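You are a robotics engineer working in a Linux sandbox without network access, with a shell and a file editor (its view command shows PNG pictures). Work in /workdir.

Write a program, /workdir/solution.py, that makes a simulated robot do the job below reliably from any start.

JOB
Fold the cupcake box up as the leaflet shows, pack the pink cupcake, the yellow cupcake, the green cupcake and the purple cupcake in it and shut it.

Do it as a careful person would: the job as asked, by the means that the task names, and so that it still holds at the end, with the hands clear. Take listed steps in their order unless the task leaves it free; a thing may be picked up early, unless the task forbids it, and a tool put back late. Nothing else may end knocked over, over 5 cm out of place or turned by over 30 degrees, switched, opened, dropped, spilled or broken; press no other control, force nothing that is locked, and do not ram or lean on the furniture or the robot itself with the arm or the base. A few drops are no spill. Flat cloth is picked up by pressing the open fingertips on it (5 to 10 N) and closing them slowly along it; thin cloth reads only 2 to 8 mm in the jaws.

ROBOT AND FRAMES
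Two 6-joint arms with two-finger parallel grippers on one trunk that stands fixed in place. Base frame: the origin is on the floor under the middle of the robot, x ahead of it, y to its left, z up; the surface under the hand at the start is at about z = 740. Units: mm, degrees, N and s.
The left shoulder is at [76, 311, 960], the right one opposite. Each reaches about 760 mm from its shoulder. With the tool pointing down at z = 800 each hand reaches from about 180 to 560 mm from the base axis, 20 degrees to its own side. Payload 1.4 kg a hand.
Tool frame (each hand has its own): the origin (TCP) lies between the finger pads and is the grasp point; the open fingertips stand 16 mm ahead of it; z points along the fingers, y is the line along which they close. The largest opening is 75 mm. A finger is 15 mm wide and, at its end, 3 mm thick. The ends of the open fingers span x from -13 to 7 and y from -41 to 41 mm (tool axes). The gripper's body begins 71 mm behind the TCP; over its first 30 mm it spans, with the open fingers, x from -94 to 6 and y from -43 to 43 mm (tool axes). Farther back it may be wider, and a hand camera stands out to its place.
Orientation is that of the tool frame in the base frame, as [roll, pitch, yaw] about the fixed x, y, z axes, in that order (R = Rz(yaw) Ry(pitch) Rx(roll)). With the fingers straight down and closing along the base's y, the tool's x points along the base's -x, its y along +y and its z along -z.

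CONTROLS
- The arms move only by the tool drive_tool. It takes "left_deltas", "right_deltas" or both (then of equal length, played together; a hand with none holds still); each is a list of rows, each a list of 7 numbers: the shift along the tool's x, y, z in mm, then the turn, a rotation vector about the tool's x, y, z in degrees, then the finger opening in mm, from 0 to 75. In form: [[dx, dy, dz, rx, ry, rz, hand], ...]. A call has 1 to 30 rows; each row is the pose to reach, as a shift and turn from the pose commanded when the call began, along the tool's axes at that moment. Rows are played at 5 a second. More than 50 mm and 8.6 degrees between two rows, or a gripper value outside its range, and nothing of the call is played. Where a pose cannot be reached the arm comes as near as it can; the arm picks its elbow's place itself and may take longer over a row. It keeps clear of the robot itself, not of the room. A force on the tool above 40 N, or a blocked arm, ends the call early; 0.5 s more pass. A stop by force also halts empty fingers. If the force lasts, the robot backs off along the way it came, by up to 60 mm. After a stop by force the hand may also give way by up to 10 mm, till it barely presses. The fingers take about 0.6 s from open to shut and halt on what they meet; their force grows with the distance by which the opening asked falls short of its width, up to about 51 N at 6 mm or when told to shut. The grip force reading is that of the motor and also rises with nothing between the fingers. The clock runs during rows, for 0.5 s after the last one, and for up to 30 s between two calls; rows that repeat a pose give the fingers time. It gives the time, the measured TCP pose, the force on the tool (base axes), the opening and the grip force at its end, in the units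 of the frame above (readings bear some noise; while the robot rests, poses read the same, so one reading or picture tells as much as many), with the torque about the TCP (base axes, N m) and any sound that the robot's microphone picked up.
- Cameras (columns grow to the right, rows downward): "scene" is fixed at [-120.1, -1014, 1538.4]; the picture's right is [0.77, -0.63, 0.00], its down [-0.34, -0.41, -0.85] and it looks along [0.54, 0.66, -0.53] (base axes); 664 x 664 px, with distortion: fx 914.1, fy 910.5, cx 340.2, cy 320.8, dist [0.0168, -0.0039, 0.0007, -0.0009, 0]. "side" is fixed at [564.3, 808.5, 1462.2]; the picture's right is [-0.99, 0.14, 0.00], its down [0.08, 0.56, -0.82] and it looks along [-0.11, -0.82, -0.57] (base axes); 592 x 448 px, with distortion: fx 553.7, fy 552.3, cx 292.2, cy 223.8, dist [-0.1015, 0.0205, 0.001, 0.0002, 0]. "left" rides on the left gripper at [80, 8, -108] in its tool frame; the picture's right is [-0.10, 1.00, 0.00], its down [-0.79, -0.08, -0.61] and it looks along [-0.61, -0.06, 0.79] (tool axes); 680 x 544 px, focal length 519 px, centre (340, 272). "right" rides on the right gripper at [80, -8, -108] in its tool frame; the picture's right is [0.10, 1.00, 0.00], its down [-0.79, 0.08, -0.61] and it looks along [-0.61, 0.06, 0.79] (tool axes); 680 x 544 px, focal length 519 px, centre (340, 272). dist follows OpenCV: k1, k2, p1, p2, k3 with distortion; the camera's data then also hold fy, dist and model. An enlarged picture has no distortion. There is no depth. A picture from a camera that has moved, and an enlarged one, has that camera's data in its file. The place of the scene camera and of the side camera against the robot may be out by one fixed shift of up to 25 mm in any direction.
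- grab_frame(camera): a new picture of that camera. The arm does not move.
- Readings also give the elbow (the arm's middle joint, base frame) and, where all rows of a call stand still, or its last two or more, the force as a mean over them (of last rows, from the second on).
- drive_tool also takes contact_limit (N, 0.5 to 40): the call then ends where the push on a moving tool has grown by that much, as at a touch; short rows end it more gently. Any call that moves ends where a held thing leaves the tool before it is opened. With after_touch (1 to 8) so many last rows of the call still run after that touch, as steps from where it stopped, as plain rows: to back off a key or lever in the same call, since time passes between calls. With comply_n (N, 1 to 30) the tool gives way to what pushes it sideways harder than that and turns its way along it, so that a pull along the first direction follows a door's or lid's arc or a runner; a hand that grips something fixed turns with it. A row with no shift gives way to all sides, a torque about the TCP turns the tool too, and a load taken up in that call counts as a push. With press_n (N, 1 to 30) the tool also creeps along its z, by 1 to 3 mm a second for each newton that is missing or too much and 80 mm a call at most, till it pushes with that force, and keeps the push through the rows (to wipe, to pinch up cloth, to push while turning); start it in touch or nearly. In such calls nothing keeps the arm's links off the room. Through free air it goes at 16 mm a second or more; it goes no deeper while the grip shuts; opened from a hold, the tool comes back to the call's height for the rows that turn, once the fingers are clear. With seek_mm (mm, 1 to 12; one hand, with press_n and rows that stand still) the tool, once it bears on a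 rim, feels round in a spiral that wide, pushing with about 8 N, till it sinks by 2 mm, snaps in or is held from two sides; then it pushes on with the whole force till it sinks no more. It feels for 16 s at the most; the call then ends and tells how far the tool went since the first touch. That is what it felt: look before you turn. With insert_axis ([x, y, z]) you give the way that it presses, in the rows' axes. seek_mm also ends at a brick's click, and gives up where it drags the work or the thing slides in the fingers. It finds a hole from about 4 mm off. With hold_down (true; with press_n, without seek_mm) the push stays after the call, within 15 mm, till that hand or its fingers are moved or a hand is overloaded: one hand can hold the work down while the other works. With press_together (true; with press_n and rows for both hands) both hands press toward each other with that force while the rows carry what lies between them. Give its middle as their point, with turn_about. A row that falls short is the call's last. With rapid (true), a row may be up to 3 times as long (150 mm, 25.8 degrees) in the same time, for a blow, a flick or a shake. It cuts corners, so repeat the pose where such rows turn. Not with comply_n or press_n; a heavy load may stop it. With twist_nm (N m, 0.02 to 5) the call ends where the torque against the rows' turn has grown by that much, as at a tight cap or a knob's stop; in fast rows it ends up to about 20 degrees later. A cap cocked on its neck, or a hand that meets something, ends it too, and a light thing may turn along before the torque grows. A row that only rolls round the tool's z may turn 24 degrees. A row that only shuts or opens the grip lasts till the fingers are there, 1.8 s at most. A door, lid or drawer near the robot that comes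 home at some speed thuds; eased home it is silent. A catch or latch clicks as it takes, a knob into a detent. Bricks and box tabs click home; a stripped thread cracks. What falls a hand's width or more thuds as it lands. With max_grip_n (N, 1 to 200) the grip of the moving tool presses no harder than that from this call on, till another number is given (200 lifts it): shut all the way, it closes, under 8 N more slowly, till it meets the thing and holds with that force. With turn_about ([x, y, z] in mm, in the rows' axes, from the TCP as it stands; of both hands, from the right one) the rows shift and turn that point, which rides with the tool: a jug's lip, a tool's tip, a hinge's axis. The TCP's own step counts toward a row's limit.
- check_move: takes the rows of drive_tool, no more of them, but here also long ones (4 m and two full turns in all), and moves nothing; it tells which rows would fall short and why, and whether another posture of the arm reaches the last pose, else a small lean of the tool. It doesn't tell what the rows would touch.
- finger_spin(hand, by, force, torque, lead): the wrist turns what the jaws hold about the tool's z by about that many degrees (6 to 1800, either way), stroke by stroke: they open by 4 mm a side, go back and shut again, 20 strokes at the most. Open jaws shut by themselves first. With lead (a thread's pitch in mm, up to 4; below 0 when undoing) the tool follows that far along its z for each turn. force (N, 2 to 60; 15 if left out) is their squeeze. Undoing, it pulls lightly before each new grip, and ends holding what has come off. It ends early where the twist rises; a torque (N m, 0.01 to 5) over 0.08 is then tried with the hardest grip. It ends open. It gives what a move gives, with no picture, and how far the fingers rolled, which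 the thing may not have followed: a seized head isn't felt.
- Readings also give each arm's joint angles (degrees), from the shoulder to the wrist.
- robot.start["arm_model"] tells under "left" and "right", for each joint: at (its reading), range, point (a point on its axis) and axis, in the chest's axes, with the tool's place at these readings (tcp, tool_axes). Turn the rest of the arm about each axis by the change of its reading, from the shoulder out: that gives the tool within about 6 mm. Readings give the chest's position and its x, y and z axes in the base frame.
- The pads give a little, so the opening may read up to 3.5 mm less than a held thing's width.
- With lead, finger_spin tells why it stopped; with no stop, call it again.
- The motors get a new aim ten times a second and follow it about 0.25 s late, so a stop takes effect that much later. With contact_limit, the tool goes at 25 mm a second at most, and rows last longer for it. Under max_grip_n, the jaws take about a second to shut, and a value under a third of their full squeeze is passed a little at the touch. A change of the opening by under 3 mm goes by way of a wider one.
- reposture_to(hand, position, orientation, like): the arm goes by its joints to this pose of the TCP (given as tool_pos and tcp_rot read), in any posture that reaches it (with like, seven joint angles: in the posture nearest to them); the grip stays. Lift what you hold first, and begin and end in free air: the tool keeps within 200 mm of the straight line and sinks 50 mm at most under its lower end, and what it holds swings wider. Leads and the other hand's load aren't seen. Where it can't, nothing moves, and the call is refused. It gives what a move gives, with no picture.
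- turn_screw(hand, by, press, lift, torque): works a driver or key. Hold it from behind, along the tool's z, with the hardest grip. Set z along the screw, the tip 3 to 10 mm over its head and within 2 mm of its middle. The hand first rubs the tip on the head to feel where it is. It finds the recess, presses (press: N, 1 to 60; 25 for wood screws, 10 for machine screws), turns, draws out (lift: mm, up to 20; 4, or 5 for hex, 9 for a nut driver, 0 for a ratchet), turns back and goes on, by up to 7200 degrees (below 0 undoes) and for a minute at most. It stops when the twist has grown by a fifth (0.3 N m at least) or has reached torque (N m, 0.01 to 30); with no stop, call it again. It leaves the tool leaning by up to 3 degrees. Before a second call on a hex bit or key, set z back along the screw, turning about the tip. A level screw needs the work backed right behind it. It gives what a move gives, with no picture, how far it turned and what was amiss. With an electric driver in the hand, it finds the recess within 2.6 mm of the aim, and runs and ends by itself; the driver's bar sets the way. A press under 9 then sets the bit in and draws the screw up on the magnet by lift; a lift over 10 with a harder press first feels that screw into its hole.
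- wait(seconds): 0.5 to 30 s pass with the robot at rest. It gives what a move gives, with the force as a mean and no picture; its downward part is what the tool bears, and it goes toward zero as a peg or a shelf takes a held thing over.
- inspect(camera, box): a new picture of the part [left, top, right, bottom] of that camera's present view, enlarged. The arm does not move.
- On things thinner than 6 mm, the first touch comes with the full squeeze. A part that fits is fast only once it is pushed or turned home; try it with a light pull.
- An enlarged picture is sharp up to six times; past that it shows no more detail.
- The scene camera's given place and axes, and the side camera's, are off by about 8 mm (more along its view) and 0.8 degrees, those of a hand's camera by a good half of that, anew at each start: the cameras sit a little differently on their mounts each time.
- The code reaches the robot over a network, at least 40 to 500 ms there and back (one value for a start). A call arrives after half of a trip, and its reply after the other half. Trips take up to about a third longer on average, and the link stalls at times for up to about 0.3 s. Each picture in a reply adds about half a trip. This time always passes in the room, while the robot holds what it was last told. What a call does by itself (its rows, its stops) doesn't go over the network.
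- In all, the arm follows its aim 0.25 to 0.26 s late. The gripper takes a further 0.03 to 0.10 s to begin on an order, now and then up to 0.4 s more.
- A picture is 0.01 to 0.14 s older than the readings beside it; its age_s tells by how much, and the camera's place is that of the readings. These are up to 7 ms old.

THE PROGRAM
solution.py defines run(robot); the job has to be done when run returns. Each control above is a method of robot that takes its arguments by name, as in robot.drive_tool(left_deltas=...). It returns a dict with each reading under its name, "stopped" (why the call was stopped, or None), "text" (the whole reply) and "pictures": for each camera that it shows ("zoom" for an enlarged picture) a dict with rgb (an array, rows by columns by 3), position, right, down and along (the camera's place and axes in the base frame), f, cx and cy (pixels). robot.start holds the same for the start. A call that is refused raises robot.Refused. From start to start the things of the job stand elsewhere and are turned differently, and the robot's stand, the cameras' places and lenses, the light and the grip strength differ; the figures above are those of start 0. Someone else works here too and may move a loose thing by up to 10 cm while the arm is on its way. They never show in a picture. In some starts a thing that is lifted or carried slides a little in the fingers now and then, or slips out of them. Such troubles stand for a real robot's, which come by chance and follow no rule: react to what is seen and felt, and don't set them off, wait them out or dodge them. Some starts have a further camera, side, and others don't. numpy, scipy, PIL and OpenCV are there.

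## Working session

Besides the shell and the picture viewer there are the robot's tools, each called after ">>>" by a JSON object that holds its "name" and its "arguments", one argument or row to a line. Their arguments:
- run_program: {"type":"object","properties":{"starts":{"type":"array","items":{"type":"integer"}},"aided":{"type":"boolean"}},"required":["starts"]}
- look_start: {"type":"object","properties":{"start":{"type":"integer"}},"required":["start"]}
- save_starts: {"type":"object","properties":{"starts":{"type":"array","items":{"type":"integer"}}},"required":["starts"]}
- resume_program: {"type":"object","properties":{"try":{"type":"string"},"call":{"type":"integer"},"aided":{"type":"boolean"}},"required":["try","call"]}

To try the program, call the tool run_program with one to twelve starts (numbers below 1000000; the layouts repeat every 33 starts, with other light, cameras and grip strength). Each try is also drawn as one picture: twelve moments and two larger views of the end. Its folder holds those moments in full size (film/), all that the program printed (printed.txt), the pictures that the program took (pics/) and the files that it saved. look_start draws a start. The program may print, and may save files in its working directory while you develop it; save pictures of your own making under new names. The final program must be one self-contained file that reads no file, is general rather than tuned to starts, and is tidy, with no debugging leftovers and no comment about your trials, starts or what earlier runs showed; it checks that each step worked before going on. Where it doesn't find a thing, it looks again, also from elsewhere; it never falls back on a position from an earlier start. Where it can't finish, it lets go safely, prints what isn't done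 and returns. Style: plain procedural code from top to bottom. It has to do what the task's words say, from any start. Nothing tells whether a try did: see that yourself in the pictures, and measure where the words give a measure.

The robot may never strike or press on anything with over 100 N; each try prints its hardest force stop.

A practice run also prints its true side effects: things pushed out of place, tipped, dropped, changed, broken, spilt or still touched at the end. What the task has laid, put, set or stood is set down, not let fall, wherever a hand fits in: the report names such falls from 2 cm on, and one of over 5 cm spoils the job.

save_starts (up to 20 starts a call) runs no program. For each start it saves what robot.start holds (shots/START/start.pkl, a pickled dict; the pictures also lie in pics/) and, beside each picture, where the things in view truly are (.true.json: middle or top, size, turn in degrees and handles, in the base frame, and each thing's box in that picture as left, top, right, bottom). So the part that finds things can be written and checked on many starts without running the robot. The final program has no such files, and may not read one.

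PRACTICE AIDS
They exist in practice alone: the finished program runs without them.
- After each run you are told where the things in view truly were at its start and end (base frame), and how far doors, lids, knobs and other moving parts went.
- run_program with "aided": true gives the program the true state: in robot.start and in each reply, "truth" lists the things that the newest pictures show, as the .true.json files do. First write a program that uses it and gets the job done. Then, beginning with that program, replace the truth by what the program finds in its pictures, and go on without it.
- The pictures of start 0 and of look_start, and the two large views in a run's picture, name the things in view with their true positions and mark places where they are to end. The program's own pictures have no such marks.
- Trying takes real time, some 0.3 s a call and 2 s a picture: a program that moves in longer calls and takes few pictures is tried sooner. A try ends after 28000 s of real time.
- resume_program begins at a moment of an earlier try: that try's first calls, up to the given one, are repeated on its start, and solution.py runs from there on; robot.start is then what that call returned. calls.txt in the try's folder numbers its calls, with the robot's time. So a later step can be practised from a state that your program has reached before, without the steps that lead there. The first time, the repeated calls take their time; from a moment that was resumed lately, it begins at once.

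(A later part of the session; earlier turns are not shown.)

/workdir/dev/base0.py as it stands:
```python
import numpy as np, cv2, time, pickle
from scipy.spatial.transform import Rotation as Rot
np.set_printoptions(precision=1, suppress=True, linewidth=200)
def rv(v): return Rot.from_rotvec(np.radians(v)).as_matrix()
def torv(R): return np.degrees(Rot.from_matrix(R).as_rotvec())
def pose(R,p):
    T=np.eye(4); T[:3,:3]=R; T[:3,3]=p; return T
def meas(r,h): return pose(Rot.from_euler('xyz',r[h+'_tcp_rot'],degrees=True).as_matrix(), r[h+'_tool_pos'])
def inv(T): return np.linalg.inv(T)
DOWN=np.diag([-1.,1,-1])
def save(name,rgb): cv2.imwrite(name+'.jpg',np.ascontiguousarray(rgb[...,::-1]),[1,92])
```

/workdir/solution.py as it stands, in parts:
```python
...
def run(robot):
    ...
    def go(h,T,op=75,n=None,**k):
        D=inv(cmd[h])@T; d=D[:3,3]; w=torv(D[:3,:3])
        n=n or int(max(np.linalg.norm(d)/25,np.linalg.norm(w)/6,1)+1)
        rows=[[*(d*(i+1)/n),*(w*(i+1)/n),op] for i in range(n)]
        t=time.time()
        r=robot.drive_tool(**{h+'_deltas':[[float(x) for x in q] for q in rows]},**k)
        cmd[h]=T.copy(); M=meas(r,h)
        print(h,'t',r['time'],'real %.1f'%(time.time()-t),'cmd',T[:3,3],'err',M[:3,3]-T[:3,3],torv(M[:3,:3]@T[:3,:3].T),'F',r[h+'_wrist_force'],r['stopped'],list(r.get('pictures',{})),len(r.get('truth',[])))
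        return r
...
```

```bash
cd /workdir; cat dev/base0.py > solution.py; cat >> solution.py <<'EOF'
def project(c,P):
    d=np.asarray(P,float)-c['position']; z=d@c['along']
    return np.array([c['f']*(d@c['right'])/z+c['cx'],c.get('fy',c['f'])*(d@c['down'])/z+c['cy']])
def run(robot):
    c=robot.start['pictures']['scene']
    P=np.array([470,-440,900.]); out=[]
    for name,op in (('y',75),('y',0),('-x',75),('-x',0),('x',30)):
        los=P-c['position']; los/=np.linalg.norm(los)
        z=np.cross(los,[0,0,1]); z/=np.linalg.norm(z)
        if name=='y': y=los; x=np.cross(y,z)
        elif name=='-x': x=-los; y=np.cross(z,x)
        else:
            y=los; x=np.cross(y,z); z,x=(z*.7+x*-.7),(x*.7+z*.7); z/=np.linalg.norm(z); x/=np.linalg.norm(x)
        R=np.stack([x,y,z],1)
        try:
            r=robot.reposture_to(hand='right',position=P.tolist(),orientation=Rot.from_matrix(R).as_euler('xyz',degrees=True).tolist())
        except robot.Refused as e:
            print(name,e); continue
        r=robot.drive_tool(right_deltas=[[0,0,0,0,0,0,op]]*4)
        for k,(back,h) in enumerate(((30,65),(110,150))):
            u=project(c,P-z*back-x*25); u=np.clip(u,h,664-h)
            q=robot.inspect(camera='scene',box=[int(u[0]-h),int(u[1]-h),int(u[0]+h),int(u[1]+h)])
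            out.append((name,op,meas(q,'right'),q['pictures']['zoom'])); save(f'g{len(out)}',q['pictures']['zoom']['rgb'])
        q=robot.grab_frame(camera='right'); save(f'h{len(out)}',q['pictures']['right']['rgb'])
    pickle.dump(out,open('g.pkl','wb'))
EOF
```

```text
(no output)
```

>>> {"name": "run_program", "arguments": {
  "starts": [0]
}}

```text
start 0: the program crashed; ended at 4 s after 3 calls; force stops 0; side effects: none; picture: runs/004_start0/film.png
truly, at the start (base frame, mm): cupcake box middle [473.0, -168.0, 741.0], turned -163.0 degrees; pink cupcake middle [511.0, 173.0, 761.0], turned -126.0 degrees; cupcake box inside top [473.0, -170.0, 743.0], turned -163.0 degrees; yellow cupcake middle [498.0, 83.0, 761.0], turned -34.0 degrees; green cupcake middle [591.0, 31.0, 761.0], turned -16.0 degrees; purple cupcake middle [621.0, 151.0, 761.0], turned -171.0 degrees; cupcake box right front ear middle [343.0, -94.0, 741.0], turned to -0.0 degrees (shut 90.0, open 0.0); cupcake box right side middle [374.0, -198.0, 741.0], turned to -0.0 degrees (shut 90.0, open 0.0); cupcake box front wall middle [442.0, -64.0, 741.0], turned to -0.0 degrees (shut 90.0, open 0.0); cupcake box wall top middle [433.0, -36.0, 741.0], turned to -0.0 degrees (shut 90.0, open 0.0); cupcake box inner wall middle [425.0, -8.0, 741.0], turned to -0.0 degrees (shut 90.0, open 0.0); cupcake box right back ear middle [405.0, -301.0, 741.0], turned to 0.0 degrees (shut 90.0, open 0.0); cupcake box back wall middle [504.0, -272.0, 741.0], turned to -0.0 degrees (shut 90.0, open 0.0); cupcake box left front ear middle [541.0, -36.0, 741.0], turned to -0.0 degrees (shut 90.0, open 0.0); cupcake box left side middle [572.0, -139.0, 741.0], turned to -0.0 degrees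 (shut 90.0, open 0.0); cupcake box right lid wing middle [445.0, -400.0, 741.0], turned to 0.0 degrees (shut 90.0, open 0.0)
truly, at the end (base frame, mm): cupcake box middle [473.0, -168.0, 741.0], turned -163.0 degrees; pink cupcake middle [511.0, 173.0, 761.0], turned -126.0 degrees; cupcake box inside top [473.0, -170.0, 743.0], turned -163.0 degrees; yellow cupcake middle [498.0, 83.0, 761.0], turned -34.0 degrees; green cupcake middle [591.0, 31.0, 761.0], turned -16.0 degrees; purple cupcake middle [621.0, 151.0, 761.0], turned -171.0 degrees; cupcake box right lid wing middle [445.0, -400.0, 741.0], turned to 0.0 degrees (shut 90.0, open 0.0); cupcake box lid middle [533.0, -371.0, 741.0], turned to 0.0 degrees (shut 90.0, open 0.0); cupcake box lid flap middle [561.0, -465.0, 741.0], turned to 0.0 degrees (shut 90.0, open 0.0); cupcake box right back ear middle [405.0, -301.0, 741.0], turned to 0.0 degrees (shut 90.0, open 0.0); cupcake box back wall middle [504.0, -272.0, 741.0], turned to -0.0 degrees (shut 90.0, open 0.0); cupcake box left lid wing middle [622.0, -348.0, 741.0], turned to 0.0 degrees (shut 90.0, open 0.0); cupcake box left back ear middle [602.0, -242.0, 741.0], turned to 0.0 degrees (shut 90.0, open 0.0); cupcake box right side middle [374.0, -198.0, 741.0], turned to -0.0 degrees (shut 90.0, open 0.0); leaflet middle [790.0, -351.0, 873.0], turned -93.0 degrees; cupcake box left side middle [572.0, -139.0, 741.0], turned to -0.0 degrees (shut 90.0, open 0.0)
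truly, parts that move: cupcake box right front ear turns from 90 (shut) to 0 (open) degrees: -0 at the start, -0 to -0 on the way, -0 at the end; cupcake box right side turns from 90 (shut) to 0 (open) degrees: -0 at the start, -0 to -0 on the way, -0 at the end; cupcake box front wall turns from 90 (shut) to 0 (open) degrees: -0 at the start, -0 to -0 on the way, -0 at the end; cupcake box wall top turns from 90 (shut) to 0 (open) degrees: -0 at the start, -0 to -0 on the way, -0 at the end; cupcake box inner wall turns from 90 (shut) to 0 (open) degrees: -0 at the start, -0 to -0 on the way, -0 at the end; cupcake box right back ear turns from 90 (shut) to 0 (open) degrees: 0 at the start, 0 to 0 on the way, 0 at the end; cupcake box back wall turns from 90 (shut) to 0 (open) degrees: -0 at the start, -0 to -0 on the way, -0 at the end; cupcake box left front ear turns from 90 (shut) to 0 (open) degrees: -0 at the start, -0 to -0 on the way, -0 at the end
Traceback (most recent call last):
  File "solution.py", line 34, in run
    out.append((name,op,meas(q,'right'),q['pictures']['zoom'])); save(f'g{len(out)}',q['pictures']['zoom']['rgb'])
                        ~~~~^^^^^^^^^^^
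  File "solution.py", line 8, in meas
    def meas(r,h): return pose(Rot.from_euler('xyz',r[h+'_tcp_rot'],degrees=True).as_matrix(), r[h+'_tool_pos'])
                                                    ~^^^^^^^^^^^^^^
KeyError: 'right_tcp_rot'
```

```bash
cd /workdir; cat > mont.py <<'EOF'
import sys,cv2,numpy as np
# usage: mont.py out cols width files...
out,cols,w=sys.argv[1],int(sys.argv[2]),int(sys.argv[3]); ims=[]
for f in sys.argv[4:]:
    a=cv2.imread(f)
    if a is None: continue
    a=cv2.resize(a,(w,int(a.shape[0]*w/a.shape[1])),interpolation=cv2.INTER_AREA)
    m=np.percentile(a,99.5)
    if m<200: a=np.clip(a*(210/m),0,255).astype(np.uint8)
    cv2.putText(a,f.split('/')[-1].rsplit('.',1)[0],(3,14),0,0.5,(0,255,255),1); ims.append(a)
h=max(a.shape[0] for a in ims)
ims=[np.pad(a,((0,h-a.shape[0]),(0,0),(0,0))) for a in ims]
while len(ims)%cols: ims.append(np.zeros_like(ims[0]))
cv2.imwrite(out,np.vstack([np.hstack(ims[i:i+cols]) for i in range(0,len(ims),cols)]))
EOF
d=$(ls -d runs/* | tail -1); ls $d; python3 mont.py pics/m.png 3 560 $d/g[1-6].jpg
```

```text
calls.txt
film
film.png
pics
printed.txt
solution.py[ WARN:0@0.026] global loadsave.cpp:275 findDecoder imread_('runs/004_start0/g[1-6].jpg'): can't open/read file: check file path/integrity
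Traceback (most recent call last):
  File "/workdir/mont.py", line 11, in <module>
    h=max(a.shape[0] for a in ims)
ValueError: max() iterable argument is empty
```

View /workdir/pics/m.png

```text
The path /workdir/pics/m.png does not exist. Please provide a valid path.
```

```bash
cd /workdir; sed -i "s/meas(q,'right')/meas(r,'right')/" solution.py
```

```text
(no output)
```

>>> {"name": "run_program", "arguments": {
  "starts": [0],
  "aided": true
}}

```text
start 0: the program ran to its end; ended at 10 s after 13 calls; force stops 0; side effects: none; picture: runs/005_start0/film.png
truly, at the start (base frame, mm): cupcake box middle [473.0, -168.0, 741.0], turned -163.0 degrees; pink cupcake middle [511.0, 173.0, 761.0], turned -126.0 degrees; cupcake box inside top [473.0, -170.0, 743.0], turned -163.0 degrees; yellow cupcake middle [498.0, 83.0, 761.0], turned -34.0 degrees; green cupcake middle [591.0, 31.0, 761.0], turned -16.0 degrees; purple cupcake middle [621.0, 151.0, 761.0], turned -171.0 degrees; cupcake box right front ear middle [343.0, -94.0, 741.0], turned to -0.0 degrees (shut 90.0, open 0.0); cupcake box right side middle [374.0, -198.0, 741.0], turned to -0.0 degrees (shut 90.0, open 0.0); cupcake box front wall middle [442.0, -64.0, 741.0], turned to -0.0 degrees (shut 90.0, open 0.0); cupcake box wall top middle [433.0, -36.0, 741.0], turned to -0.0 degrees (shut 90.0, open 0.0); cupcake box inner wall middle [425.0, -8.0, 741.0], turned to -0.0 degrees (shut 90.0, open 0.0); cupcake box right back ear middle [405.0, -301.0, 741.0], turned to 0.0 degrees (shut 90.0, open 0.0); cupcake box back wall middle [504.0, -272.0, 741.0], turned to -0.0 degrees (shut 90.0, open 0.0); cupcake box left front ear middle [541.0, -36.0, 741.0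], turned to -0.0 degrees (shut 90.0, open 0.0); cupcake box left side middle [572.0, -139.0, 741.0], turned to -0.0 degrees (shut 90.0, open 0.0); cupcake box right lid wing middle [445.0, -400.0, 741.0], turned to 0.0 degrees (shut 90.0, open 0.0)
truly, at the end (base frame, mm): cupcake box middle [473.0, -168.0, 741.0], turned -163.0 degrees; pink cupcake middle [511.0, 173.0, 761.0], turned -126.0 degrees; cupcake box inside top [473.0, -170.0, 743.0], turned -163.0 degrees; yellow cupcake middle [498.0, 83.0, 761.0], turned -34.0 degrees; green cupcake middle [591.0, 31.0, 761.0], turned -16.0 degrees; purple cupcake middle [621.0, 151.0, 761.0], turned -171.0 degrees; cupcake box right lid wing middle [445.0, -400.0, 741.0], turned to 0.0 degrees (shut 90.0, open 0.0); cupcake box lid middle [533.0, -371.0, 741.0], turned to 0.0 degrees (shut 90.0, open 0.0); cupcake box lid flap middle [561.0, -465.0, 741.0], turned to 0.0 degrees (shut 90.0, open 0.0); cupcake box right back ear middle [405.0, -301.0, 741.0], turned to 0.0 degrees (shut 90.0, open 0.0); cupcake box back wall middle [504.0, -272.0, 741.0], turned to -0.0 degrees (shut 90.0, open 0.0); cupcake box left lid wing middle [622.0, -348.0, 741.0], turned to 0.0 degrees (shut 90.0, open 0.0); cupcake box left back ear middle [602.0, -242.0, 741.0], turned to 0.0 degrees (shut 90.0, open 0.0); cupcake box right side middle [374.0, -198.0, 741.0], turned to -0.0 degrees (shut 90.0, open 0.0); leaflet middle [790.0, -351.0, 873.0], turned -93.0 degrees; cupcake box left side middle [572.0, -139.0, 741.0], turned to -0.0 degrees (shut 90.0, open 0.0)
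truly, parts that move: cupcake box right front ear turns from 90 (shut) to 0 (open) degrees: -0 at the start, -0 to -0 on the way, -0 at the end; cupcake box right side turns from 90 (shut) to 0 (open) degrees: -0 at the start, -0 to -0 on the way, -0 at the end; cupcake box front wall turns from 90 (shut) to 0 (open) degrees: -0 at the start, -0 to -0 on the way, -0 at the end; cupcake box wall top turns from 90 (shut) to 0 (open) degrees: -0 at the start, -0 to -0 on the way, -0 at the end; cupcake box inner wall turns from 90 (shut) to 0 (open) degrees: -0 at the start, -0 to -0 on the way, -0 at the end; cupcake box right back ear turns from 90 (shut) to 0 (open) degrees: 0 at the start, 0 to 0 on the way, 0 at the end; cupcake box back wall turns from 90 (shut) to 0 (open) degrees: -0 at the start, -0 to -0 on the way, -0 at the end; cupcake box left front ear turns from 90 (shut) to 0 (open) degrees: -0 at the start, -0 to -0 on the way, -0 at the end
-x it found no way there; nothing moved
-x it found no way there; nothing moved
x it found no way there; nothing moved
```

```bash
cd /workdir; d=$(ls -d runs/* | tail -1); ls $d; python3 mont.py pics/m.png 3 560 $d/g[1-6].jpg
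```

```text
calls.txt
film
film.png
g.pkl
g1.jpg
g2.jpg
g3.jpg
g4.jpg
h2.jpg
h4.jpg
pics
printed.txt
solution.py
```

View /workdir/pics/m.png

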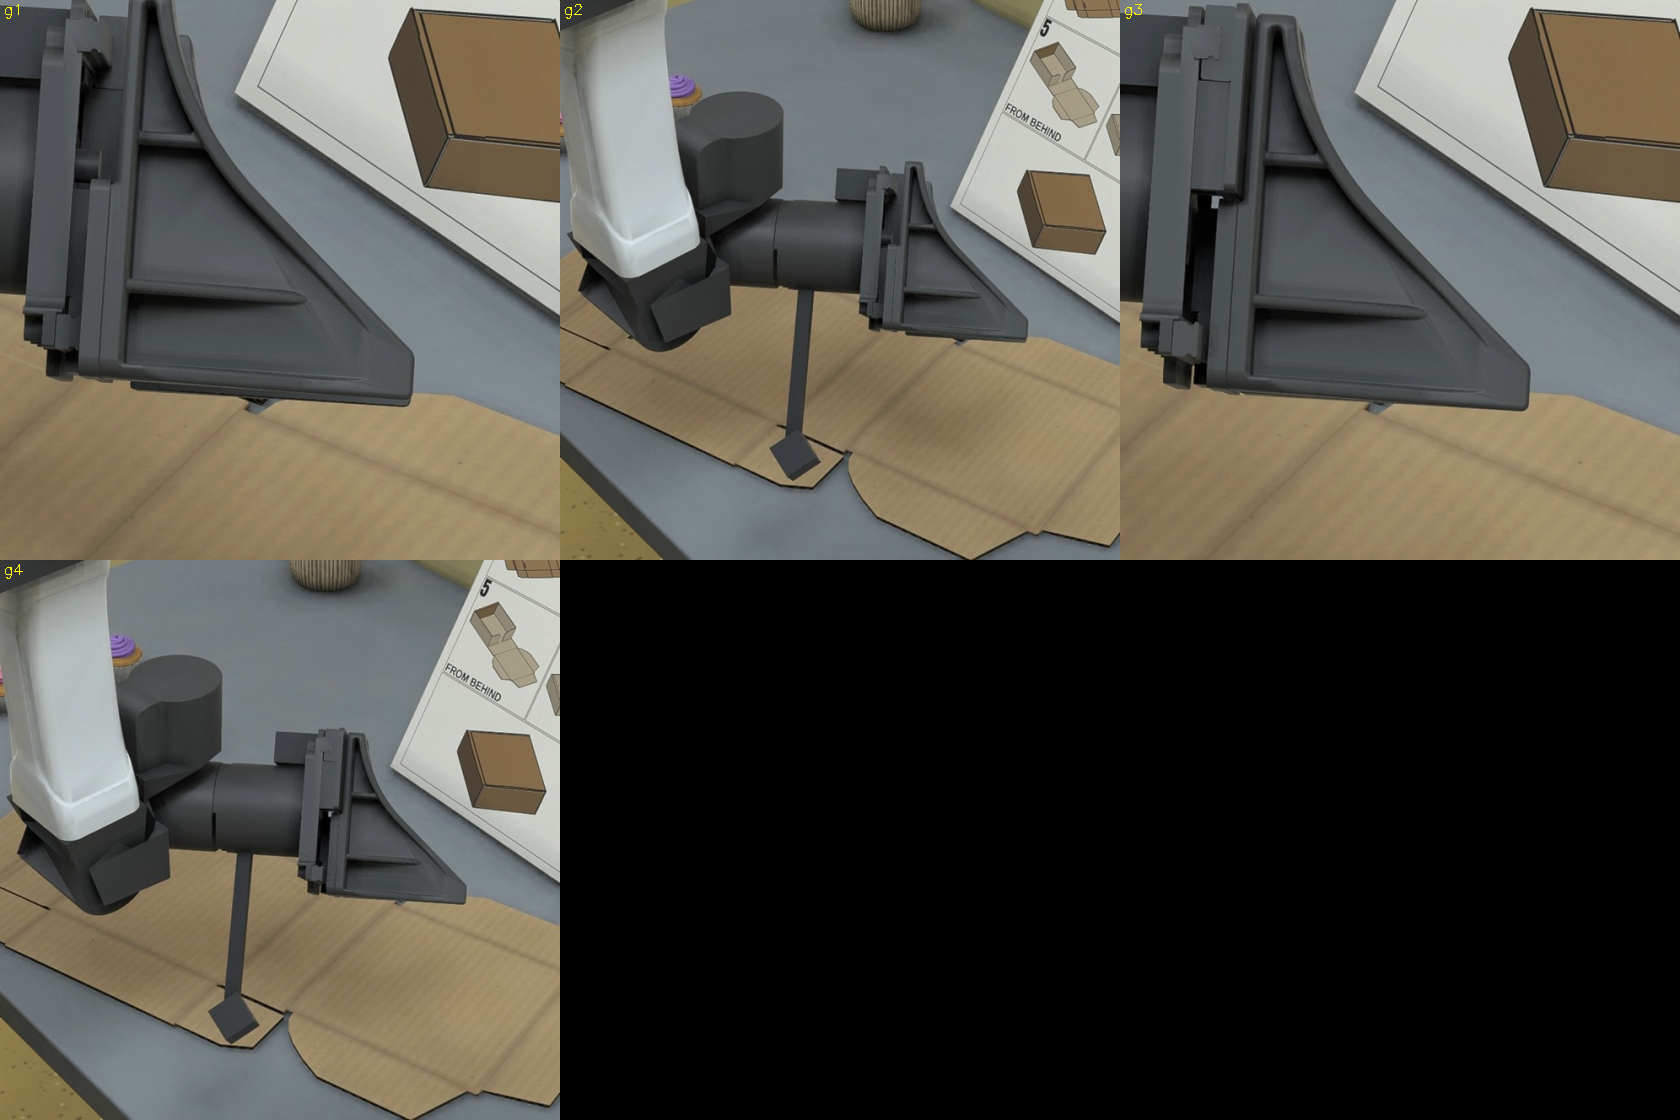

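```bash
cd /workdir; cat > dev/kin.py <<'EOF'
import math
import numpy as np
import cv2
from scipy.spatial.transform import Rotation

TABLE_Z = 740.0
UP = np.array([0.0, 0.0, 1.0])
SIDE = {"left": 1.0, "right": -1.0}


def unit(v):
    v = np.asarray(v, float)
    return v / np.linalg.norm(v)


def rot(vector):
    """Rotation matrix of a rotation vector given in degrees."""
    return cv2.Rodrigues(np.radians(np.asarray(vector, float)))[0]


def rot_vector(R):
    return np.degrees(Rotation.from_matrix(R).as_rotvec())


def pose(R, p):
    T = np.eye(4)
    T[:3, :3] = R
    T[:3, 3] = p
    return T


def inverse(T):
    return pose(T[:3, :3].T, -T[:3, :3].T @ T[:3, 3])


def apply(T, points):
    return np.asarray(points, float) @ T[:3, :3].T + T[:3, 3]


def wrap(angle):
    return (angle + 180.0) % 360.0 - 180.0


LOW = np.array([-148.0, -88.0, 2.0, -88.0, 2.0, -118.0])
HIGH = np.array([173.0, 118.0, 175.0, 88.0, 178.0, 118.0])


def joint_angles(hand, T):
    """The six joint angles that put the tool at T (elbow up), or None when it is out of reach."""
    s = SIDE[hand]
    x, z = T[:3, 0], T[:3, 2]
    w = T[:3, 3] - 166.2 * z - 44.2 * x - np.array([60.0, 300.0 * s, 960.0])
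    azimuth = math.atan2(w[1], w[0])
    radial = np.array([math.cos(azimuth), math.sin(azimuth), 0.0])
    lateral = np.array([-radial[1], radial[0], 0.0])
    pitch = math.atan2(z @ radial, z[2]) % (2 * math.pi)
    r = math.hypot(w[0], w[1]) - 20.0 - 74.0 * math.sin(pitch)
    h = w[2] - 74.0 * math.cos(pitch)
    c = (r * r + h * h - 264.0 ** 2 - 252.2 ** 2) / (2 * 264.0 * 252.2)
    if abs(c) > 1:
        return None
    elbow = math.acos(c)
    shoulder = math.atan2(r, h) - math.atan2(252.2 * math.sin(elbow), 264.0 + 252.2 * math.cos(elbow))
    elbow += math.radians(13.75)
    swing = math.asin(max(-1.0, min(1.0, z @ lateral)))
    x0 = math.cos(pitch) * radial - math.sin(pitch) * UP
    roll = math.atan2(x @ np.cross(z, x0), x @ x0)
    q = np.degrees([-s * azimuth, shoulder, elbow, pitch - shoulder - elbow, s * swing, -s * roll])
    q[4] += 90.0
    return q


def joint_margin(hand, T):
    """Degrees to the nearest joint limit or to the stretched elbow; negative when out of reach."""
    q = joint_angles(hand, T)
    if q is None:
        return -90.0
    return min((q - LOW).min(), (HIGH - q).min(), q[2] - 25.0)
EOF
cat > dev/t_kin.py <<'EOF'
exec(open('dev/kin.py').read())
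import pickle
np.set_printoptions(precision=2,suppress=True)
def fk(m,q):
    T=pose(np.array(m['tool_axes']).T,m['tcp'])
    for i in range(6,-1,-1):
        R=rot(np.array(m['axis'][i])*(q[i]-m['at'][i])); p=np.array(m['point'][i]); T=pose(R,p-R@p)@T
    T[2,3]+=960; return T
st=pickle.load(open('shots/3/start.pkl','rb'))
rng=np.random.default_rng(0)
for h in ('left','right'):
    m=st['arm_model'][h]
    for k in range(4):
        q=np.array(m['at'])+rng.uniform(-25,25,7); q[2]=0
        print(h,q, joint_angles(h,fk(m,q))-np.delete(q,2))
EOF
python3 dev/t_kin.py
cat > dev/xlib.py <<'EOF'

import time, pickle
np.set_printoptions(precision=1, suppress=True, linewidth=200)
LOG=open('log.txt','w')
def log(*a): print(*a,file=LOG,flush=True)
def save(name,rgb): cv2.imwrite(name+'.jpg',np.ascontiguousarray(rgb[...,::-1]),[1,92])
def meas(r,h): return pose(Rotation.from_euler('xyz',r[h+'_tcp_rot'],degrees=True).as_matrix(), r[h+'_tool_pos'])
def project(c,P):
    d=np.asarray(P,float)-c['position']; z=d@c['along']
    return np.stack([c['f']*(d@c['right'])/z+c['cx'],c.get('fy',c['f'])*(d@c['down'])/z+c['cy']],-1)
def orient(z,x):
    z=unit(z); x=unit(np.asarray(x,float)-z*(z@x)); return np.stack([x,np.cross(z,x),z],1)
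def az(a): return np.array([math.cos(math.radians(a)),math.sin(math.radians(a)),0])
def tilted(a,t): return az(a)*math.sin(math.radians(t))-UP*math.cos(math.radians(t))
def tip(R,p,off=(0,0,16)): return pose(R,np.asarray(p,float)-R@np.asarray(off,float))
def between(A,B,t): return pose(A[:3,:3]@rot(t*rot_vector(A[:3,:3].T@B[:3,:3])),A[:3,3]*(1-t)+B[:3,3]*t)
class X: pass
S=X()
def init(robot):
    S.robot=robot; S.r=robot.start
    S.cmd={h:meas(S.r,h) for h in SIDE}; S.op={h:min(75,max(0,S.r[h+'_opening'])) for h in SIDE}; S.n=0; S.th={}
    upd(S.r)
def upd(r):
    for t in r.get('truth',[]): S.th[t['name'].replace('cupcake box ','')]=t
def boxT():
    b=S.th['cupcake box']; return pose(rot([0,0,b['yaw']]),[*b['centre'][:2],740])
def angles(r=None):
    r=r or S.r; s=''
    for t in r.get('truth',[]):
        if t['name']=='cupcake box': s+=f"box {t['centre']} {t['yaw']} tilt {t['tilt']} "
        if 'now' in t and abs(t['now'])>0.6: s+=''.join(w[0] for w in t['name'].split()[2:]).upper()+('d' if t['name'].endswith('lid') else '')+'=%.0f '%t['now']
    return s
def go(h,Ts,op=None,step=30,turn=7,hold=0,tag='',**k):
    if isinstance(Ts,np.ndarray) and Ts.ndim==2: Ts=[Ts]
    ops=op if isinstance(op,(list,tuple,np.ndarray)) else [S.op[h] if op is None else op]*len(Ts)
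    path=[]; A=S.cmd[h]
    for B,o in zip(Ts,ops):
        n=int(max(np.linalg.norm(B[:3,3]-A[:3,3])/step,np.linalg.norm(rot_vector(A[:3,:3].T@B[:3,:3]))/turn)+0.999) or 1
        path+=[(between(A,B,(i+1)/n),o) for i in range(n)]; A=B
    path+=[path[-1]]*hold
    while path:
        part,path=path[:30],path[30:]
        if len(part)>20 and np.linalg.norm(rot_vector(S.cmd[h][:3,:3].T@part[20][0][:3,:3]))>100: part,path=part[:20],part[20:]+path
        rows=[]
        for T,o in part:
            D=inverse(S.cmd[h])@T; rows.append([float(v) for v in (*D[:3,3],*rot_vector(D[:3,:3]),o)])
        r=S.r=S.robot.drive_tool(**{h+'_deltas':rows},**k); upd(r); M=meas(r,h); S.op[h]=part[-1][1]
        if r['stopped'] and 'in row' in r['stopped']:
            i=int(r['stopped'].split('in row')[1].split()[0].strip(':,'))-1
            A=part[i-1][0] if i else S.cmd[h]; B=part[i][0]; d=B[:3,3]-A[:3,3]
            t=float((M[:3,3]-A[:3,3])@d/max(d@d,1e-6)); S.cmd[h]=between(A,B,t); S.op[h]=part[i][1]
            break
        S.cmd[h]=part[-1][0].copy()
    T=S.cmd[h]
    log(tag,h[0],'t%.0f'%r['time'],'tip',apply(M,[0,0,16]),'err',M[:3,3]-T[:3,3],rot_vector(M[:3,:3]@T[:3,:3].T),'F',r[h+'_wrist_force'],'op',r[h+'_opening'],(r['stopped'] or '')[:70],angles(),r.get('sound',''))
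    return r
def shift(h,d,**k):
    T=S.cmd[h].copy(); T[:3,3]+=d; return go(h,T,**k)
def snap(cam,P=None,half=130,name=None):
    S.n+=1
    if P is None: r=S.robot.grab_frame(camera=cam); p=r['pictures'][cam]
    else:
        c=S.cams[cam]; u=project(c,P); hh=half*c['f']/np.linalg.norm(np.asarray(P)-c['position'])
        H,W=c['rgb'].shape[:2]; u=np.clip(u,hh,[W-hh,H-hh])
        r=S.robot.inspect(camera=cam,box=[int(u[0]-hh),int(u[1]-hh),int(u[0]+hh),int(u[1]+hh)]); p=r['pictures']['zoom']
    save(name or f's{S.n:02d}',p['rgb']); upd(r); log('snap',S.n,cam,angles(r)); return p
def loadcams(n): S.cams=pickle.load(open(f'/workdir/shots/{n}/start.pkl','rb'))['pictures']
EOF
cat > mk.sh <<'EOF'
#!/bin/bash
cd /workdir; cat dev/kin.py dev/xlib.py "$@" > solution.py
EOF
chmod +x mk.sh
cat > dev/e1.py <<'EOF'
def run(robot):
    init(robot); S.cams=robot.start['pictures']; B=boxT(); out=[]
    go('left',pose(orient(-UP,az(180)),[300,380,980]))
    go('right',pose(orient(-UP,az(180)),[200,-520,1000]),op=0)
    for y in (-110,60,230):
        out.append(('zoom',snap('scene',apply(B,[0,y,0]),half=150)))
    rng=np.random.default_rng(1)
    def views(h,n,cy):
        k=0
        while k<n:
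            a=rng.uniform(0,360); t=rng.uniform(0,50); xa=rng.uniform(0,360)
            R=orient(tilted(a,t),az(xa)); p=apply(B,[rng.uniform(-120,120),rng.uniform(*cy),rng.uniform(90,220)])
            T=tip(R,p); c=apply(T,[80,0,-108]); d=R@[-.45,0,.89]
            if d[2]>-.6 or c[2]<850: continue
            hit=apply(inverse(B),c+d*(740-c[2])/d[2])
            if abs(hit[0])>100 or not -180<hit[1]<300: continue
            if min(joint_margin(h,between(S.cmd[h],T,u)) for u in np.linspace(0,1,15))<6: continue
            if apply(T,[-50,0,-200])[0]>620: continue
            r=go(h,T,op=0,hold=1); log('   q',r[h+'_joint angles'],joint_angles(h,meas(r,h)))
            out.append((h,snap(h),meas(r,h),r[h+'_joint angles'],T)); k+=1
    views('right',26,(-150,250))
    go('right',pose(orient(-UP,az(180)),[400,-250,900]))
    T=tip(orient(-UP,az(180)),apply(B,[0,0,20])); go('right',T)
    shift('right',[0,0,-40],contact_limit=4)
    for i in range(6): shift('right',[0,0,-3],hold=2)
    shift('right',[0,0,6],hold=2)
    for i in range(8): shift('right',[0,-5,0],hold=2)
    shift('right',[0,0,60])
    pickle.dump((out,S.th,B),open('g.pkl','wb'))
EOF
./mk.sh dev/e1.py
```

```text
left [ 27.25   8.36   0.    63.22  88.31 110.89  25.76] [-0.02  0.05 -0.05 -0.   -0.   -0.02]
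left [ 31.87  22.05   0.   103.18  47.79 108.12  -2.89] [ 0.    0.06 -0.06  0.01  0.    0.  ]
left [31.88  3.65  0.   89.46 62.64 86.38 -3.15] [ 0.01  0.06 -0.06  0.01  0.01  0.01]
left [  1.61  28.4    0.    93.16  66.83 115.11  44.47] [-0.03  0.04 -0.04 -0.01  0.01 -0.03]
right [ 35.47  15.12   0.    90.94  57.63 100.81  27.53] [-0.02  0.05 -0.06  0.01  0.   -0.02]
right [ 16.7    6.89   0.   118.19  68.77  93.32  17.35] [-0.02  0.05 -0.03 -0.01  0.01 -0.02]
right [ 30.91  -0.5    0.   116.    62.24  95.9    5.46] [-0.01  0.05 -0.04 -0.    0.01 -0.01]
right [ 42.82  21.95   0.   115.31  53.81  81.55   8.77] [-0.01  0.05 -0.05 -0.    0.01 -0.01]
```

>>> {"name": "run_program", "arguments": {
  "starts": [9],
  "aided": true
}}

```text
start 9: the program ran to its end; ended at 119 s after 82 calls; force stops 0; side effects: none; picture: runs/006_start9/film.png
truly, at the start (base frame, mm): cupcake box middle [437.0, -223.0, 741.0], turned 178.0 degrees; pink cupcake middle [456.0, 33.0, 761.0], turned 3.0 degrees; cupcake box inside top [437.0, -225.0, 743.0], turned 178.0 degrees; yellow cupcake middle [350.0, 187.0, 761.0], turned -129.0 degrees; green cupcake middle [349.0, 94.0, 761.0], turned 133.0 degrees; purple cupcake middle [472.0, 194.0, 761.0], turned 162.0 degrees; cupcake box right side middle [334.0, -220.0, 741.0], turned to -0.0 degrees (shut 90.0, open 0.0); cupcake box right front ear middle [337.0, -113.0, 741.0], turned to -0.0 degrees (shut 90.0, open 0.0); cupcake box right back ear middle [331.0, -328.0, 741.0], turned to 0.0 degrees (shut 90.0, open 0.0); cupcake box front wall middle [440.0, -115.0, 741.0], turned to -0.0 degrees (shut 90.0, open 0.0); cupcake box back wall middle [434.0, -331.0, 741.0], turned to -0.0 degrees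 (shut 90.0, open 0.0); cupcake box wall top middle [441.0, -85.0, 741.0], turned to -0.0 degrees (shut 90.0, open 0.0); cupcake box inner wall middle [442.0, -56.0, 741.0], turned to -0.0 degrees (shut 90.0, open 0.0); cupcake box left side middle [540.0, -226.0, 741.0], turned to -0.0 degrees (shut 90.0, open 0.0); cupcake box left front ear middle [543.0, -118.0, 741.0], turned to -0.0 degrees (shut 90.0, open 0.0); cupcake box right lid wing middle [339.0, -435.0, 741.0], turned to 0.0 degrees (shut 90.0, open 0.0)
truly, at the end (base frame, mm): cupcake box middle [439.0, -240.0, 742.0], turned 178.0 degrees; pink cupcake middle [456.0, 33.0, 761.0], turned 3.0 degrees; cupcake box inside top [439.0, -242.0, 743.0], turned 178.0 degrees; yellow cupcake middle [350.0, 187.0, 761.0], turned -129.0 degrees; green cupcake middle [349.0, 94.0, 761.0], turned 133.0 degrees; purple cupcake middle [472.0, 194.0, 761.0], turned 162.0 degrees; cupcake box back wall middle [435.0, -348.0, 742.0], turned to -0.0 degrees (shut 90.0, open 0.0); cupcake box right side middle [336.0, -237.0, 742.0], turned to 0.0 degrees (shut 90.0, open 0.0); cupcake box left side middle [542.0, -244.0, 742.0], turned to 0.0 degrees (shut 90.0, open 0.0); cupcake box front wall middle [443.0, -132.0, 742.0], turned to 0.0 degrees (shut 90.0, open 0.0); cupcake box right back ear middle [332.0, -344.0, 742.0], turned to 0.0 degrees (shut 90.0, open 0.0); cupcake box left back ear middle [538.0, -351.0, 742.0], turned to 0.0 degrees (shut 90.0, open 0.0); cupcake box wall top middle [444.0, -102.0, 742.0], turned to -0.0 degrees (shut 90.0, open 0.0); cupcake box right front ear middle [340.0, -129.0, 742.0], turned to 0.0 degrees (shut 90.0, open 0.0); cupcake box left front ear middle [546.0,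 -136.0, 742.0], turned to -0.0 degrees (shut 90.0, open 0.0); cupcake box inner wall middle [445.0, -73.0, 742.0], turned to -0.0 degrees (shut 90.0, open 0.0)
truly, parts that move: cupcake box right side turns from 90 (shut) to 0 (open) degrees: -0 at the start, -0 to -0 on the way, 0 at the end; cupcake box right front ear turns from 90 (shut) to 0 (open) degrees: -0 at the start, -0 to -0 on the way, 0 at the end; cupcake box right back ear turns from 90 (shut) to 0 (open) degrees: 0 at the start, 0 to 0 on the way, 0 at the end; cupcake box front wall turns from 90 (shut) to 0 (open) degrees: -0 at the start, -0 to -0 on the way, 0 at the end; cupcake box back wall turns from 90 (shut) to 0 (open) degrees: -0 at the start, -0 to -0 on the way, -0 at the end; cupcake box wall top turns from 90 (shut) to 0 (open) degrees: -0 at the start, -0 to -0 on the way, -0 at the end; cupcake box inner wall turns from 90 (shut) to 0 (open) degrees: -0 at the start, -0 to -0 on the way, -0 at the end; cupcake box left side turns from 90 (shut) to 0 (open) degrees: -0 at the start, -0 to -0 on the way, 0 at the end
```

```bash
cd /workdir; d=$(ls -d runs/* | tail -1); tail -18 $d/log.txt | cut -c1-150; python3 mont.py pics/m.png 4 400 $d/s0[1-9].jpg $d/s1[0-2].jpg
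```

```text
 r t98 tip [ 437.  -222.1  760.9] err [0.  0.8 0.9] [ 0.2  0.1 -0. ] F [-2.7, -0.9, 1.1] op 0.0  box [437.0, -223.0, 741.0] 178.0 tilt 0  
 r t100 tip [ 438.9 -221.9  742.5] err [1.8 1.  0. ] [ 0.3 -0.2  0. ] F [0.8, 0.2, 0.3] op 0.0 stopped in row 2 (right hand): the force on the tool ch
 r t102 tip [ 438.8 -221.2  742.2] err [1.7 1.7 2.7] [ 0.2 -0.2  0.1] F [0.8, -0.5, 1.0] op 0.0  box [437.0, -223.0, 741.0] 178.0 tilt 0  
 r t103 tip [ 439.  -221.7  741.8] err [1.9 1.2 5.3] [ 0.2 -0.2  0. ] F [0.2, -0.5, 2.7] op 0.0  box [437.0, -223.0, 741.0] 178.0 tilt 0  
 r t104 tip [ 439.1 -221.6  741.8] err [2.  1.3 8.3] [ 0.2 -0.2  0. ] F [1.1, 0.2, 4.1] op 0.0  box [437.0, -223.0, 741.0] 178.0 tilt 0  
 r t105 tip [ 439.2 -221.8  741.5] err [ 2.1  1.1 11. ] [ 0.2 -0.2  0. ] F [-0.9, -0.2, 5.5] op 0.0  box [437.0, -223.0, 741.0] 178.0 tilt 0  
 r t106 tip [ 439.3 -222.   741.1] err [ 2.2  0.9 13.6] [ 0.2 -0.2  0. ] F [-0.5, 0.6, 6.0] op 0.0  box [437.0, -223.0, 741.0] 178.0 tilt 0  
 r t108 tip [ 439.3 -221.9  740.9] err [ 2.2  1.  16.4] [ 0.2 -0.2  0. ] F [-1.3, -0.4, 8.1] op 0.0  box [437.0, -223.0, 741.0] 178.0 tilt 0  
 r t109 tip [ 439.4 -222.4  741.3] err [ 2.3  0.5 10.8] [ 0.2 -0.3  0. ] F [-0.2, -0.5, 5.4] op 0.0  box [437.0, -223.0, 741.0] 178.0 tilt 0  
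 r t110 tip [ 439.6 -223.6  741.5] err [ 2.5  4.3 11. ] [ 0.3 -0.2  0. ] F [0.9, 0.2, 4.4] op 0.0  box [437.0, -223.0, 741.0] 178.0 tilt 0  
 r t111 tip [ 439.5 -224.4  741.3] err [ 2.5  8.3 10.8] [ 1.1 -0.1  0.1] F [1.1, 2.6, 6.0] op 0.0  box [437.0, -223.0, 741.0] 178.0 tilt 0  
 r t112 tip [ 439.9 -225.   741.3] err [ 2.8 12.4 10.8] [ 2.  -0.3  0.2] F [-0.2, 3.2, 6.7] op 0.0  box [437.0, -223.0, 741.0] 178.0 tilt 0  
 r t114 tip [ 440.3 -228.2  741.5] err [ 3.2 14.1 11. ] [ 2.6 -0.3  0.2] F [0.4, 2.0, 3.1] op 0.0  box [438.0, -226.0, 741.0] 178.0 tilt 0  
 r t115 tip [ 440.7 -231.6  741.4] err [ 3.6 15.6 10.9] [ 2.9 -0.4  0.2] F [0.5, 2.5, 4.5] op 0.0  box [438.0, -228.0, 741.0] 178.0 tilt 0  
 r t116 tip [ 441.6 -237.4  741.5] err [ 4.5 14.8 11. ] [ 2.7 -0.5  0.1] F [0.4, 1.8, 5.3] op 0.0  box [439.0, -232.0, 741.0] 178.0 tilt 0  
 r t117 tip [ 441.9 -241.3  741.3] err [ 4.7 15.9 10.8] [ 2.9 -0.7  0.1] F [0.2, 1.5, 3.2] op 0.0  box [439.0, -235.0, 741.0] 178.0 tilt 0  
 r t118 tip [ 442.5 -247.2  741.5] err [ 5.3 15.  11. ] [ 2.8 -0.7  0.1] F [0.6, 1.6, 3.6] op 0.0  box [439.0, -240.0, 741.0] 178.0 tilt 0  
 r t119 tip [ 436.  -257.   784.9] err [-0.9  5.8 -5.6] [ 0.8  0.5 -0.2] F [-0.2, 1.2, -0.9] op 0.0  box [439.0, -240.0, 742.0] 178.0 tilt 0  
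```

View /workdir/pics/m.png

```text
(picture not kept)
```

```bash
cd /workdir
cat > dev/v1.py <<'EOF'
exec(open('dev/kin.py').read())
import pickle
from scipy.optimize import least_squares
from scipy import ndimage
np.set_printoptions(precision=1,suppress=True,linewidth=160)
out,th,B=pickle.load(open('runs/006_start9/g.pkl','rb'))
def project(c,P):
    d=np.asarray(P,float)-c['position']; z=d@c['along']
    return np.stack([c['f']*(d@c['right'])/z+c['cx'],c.get('fy',c['f'])*(d@c['down'])/z+c['cy']],-1)
def rect(c,T,res=0.5):
    Y,X=np.meshgrid(np.arange(-215,350,res),np.arange(-150,150,res))
    uv=project(c,apply(T,np.stack([X,Y,np.full_like(X,3)],-1))).astype(np.float32)
    return cv2.remap(c['rgb'],uv[...,0],uv[...,1],cv2.INTER_LINEAR)
if __name__=='__main__':
    c=out[3][1]; print({k:v for k,v in c.items() if k!='rgb'}); M=out[3][2]
    C=pose(np.stack([c['right'],c['down'],c['along']],1),c['position'])
    np.set_printoptions(precision=4); print(inverse(M)@C)
    ims=[rect(o[1],B,1.0) for o in out[3:15]]
    cv2.imwrite('pics/m.png',np.vstack([np.hstack(ims[i:i+3]) for i in range(0,12,3)])[...,::-1])
EOF
python3 dev/v1.py
```

```text
{'position': array([ 485.7, -375.9, 1061.1]), 'right': array([-1. , -0.1, -0.1]), 'down': array([-0.1,  0.6,  0.8]), 'along': array([-0. ,  0.8, -0.6]), 'f': 519.3, 'cx': 340.0, 'cy': 272.0, 'age_s': 0.031}
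[[   0.0973   -0.7872   -0.6091   80.8873]
 [   0.9953    0.0772    0.0593   -7.7391]
 [   0.0003   -0.6119    0.7909 -108.2702]
 [   0.        0.        0.        1.    ]]
```

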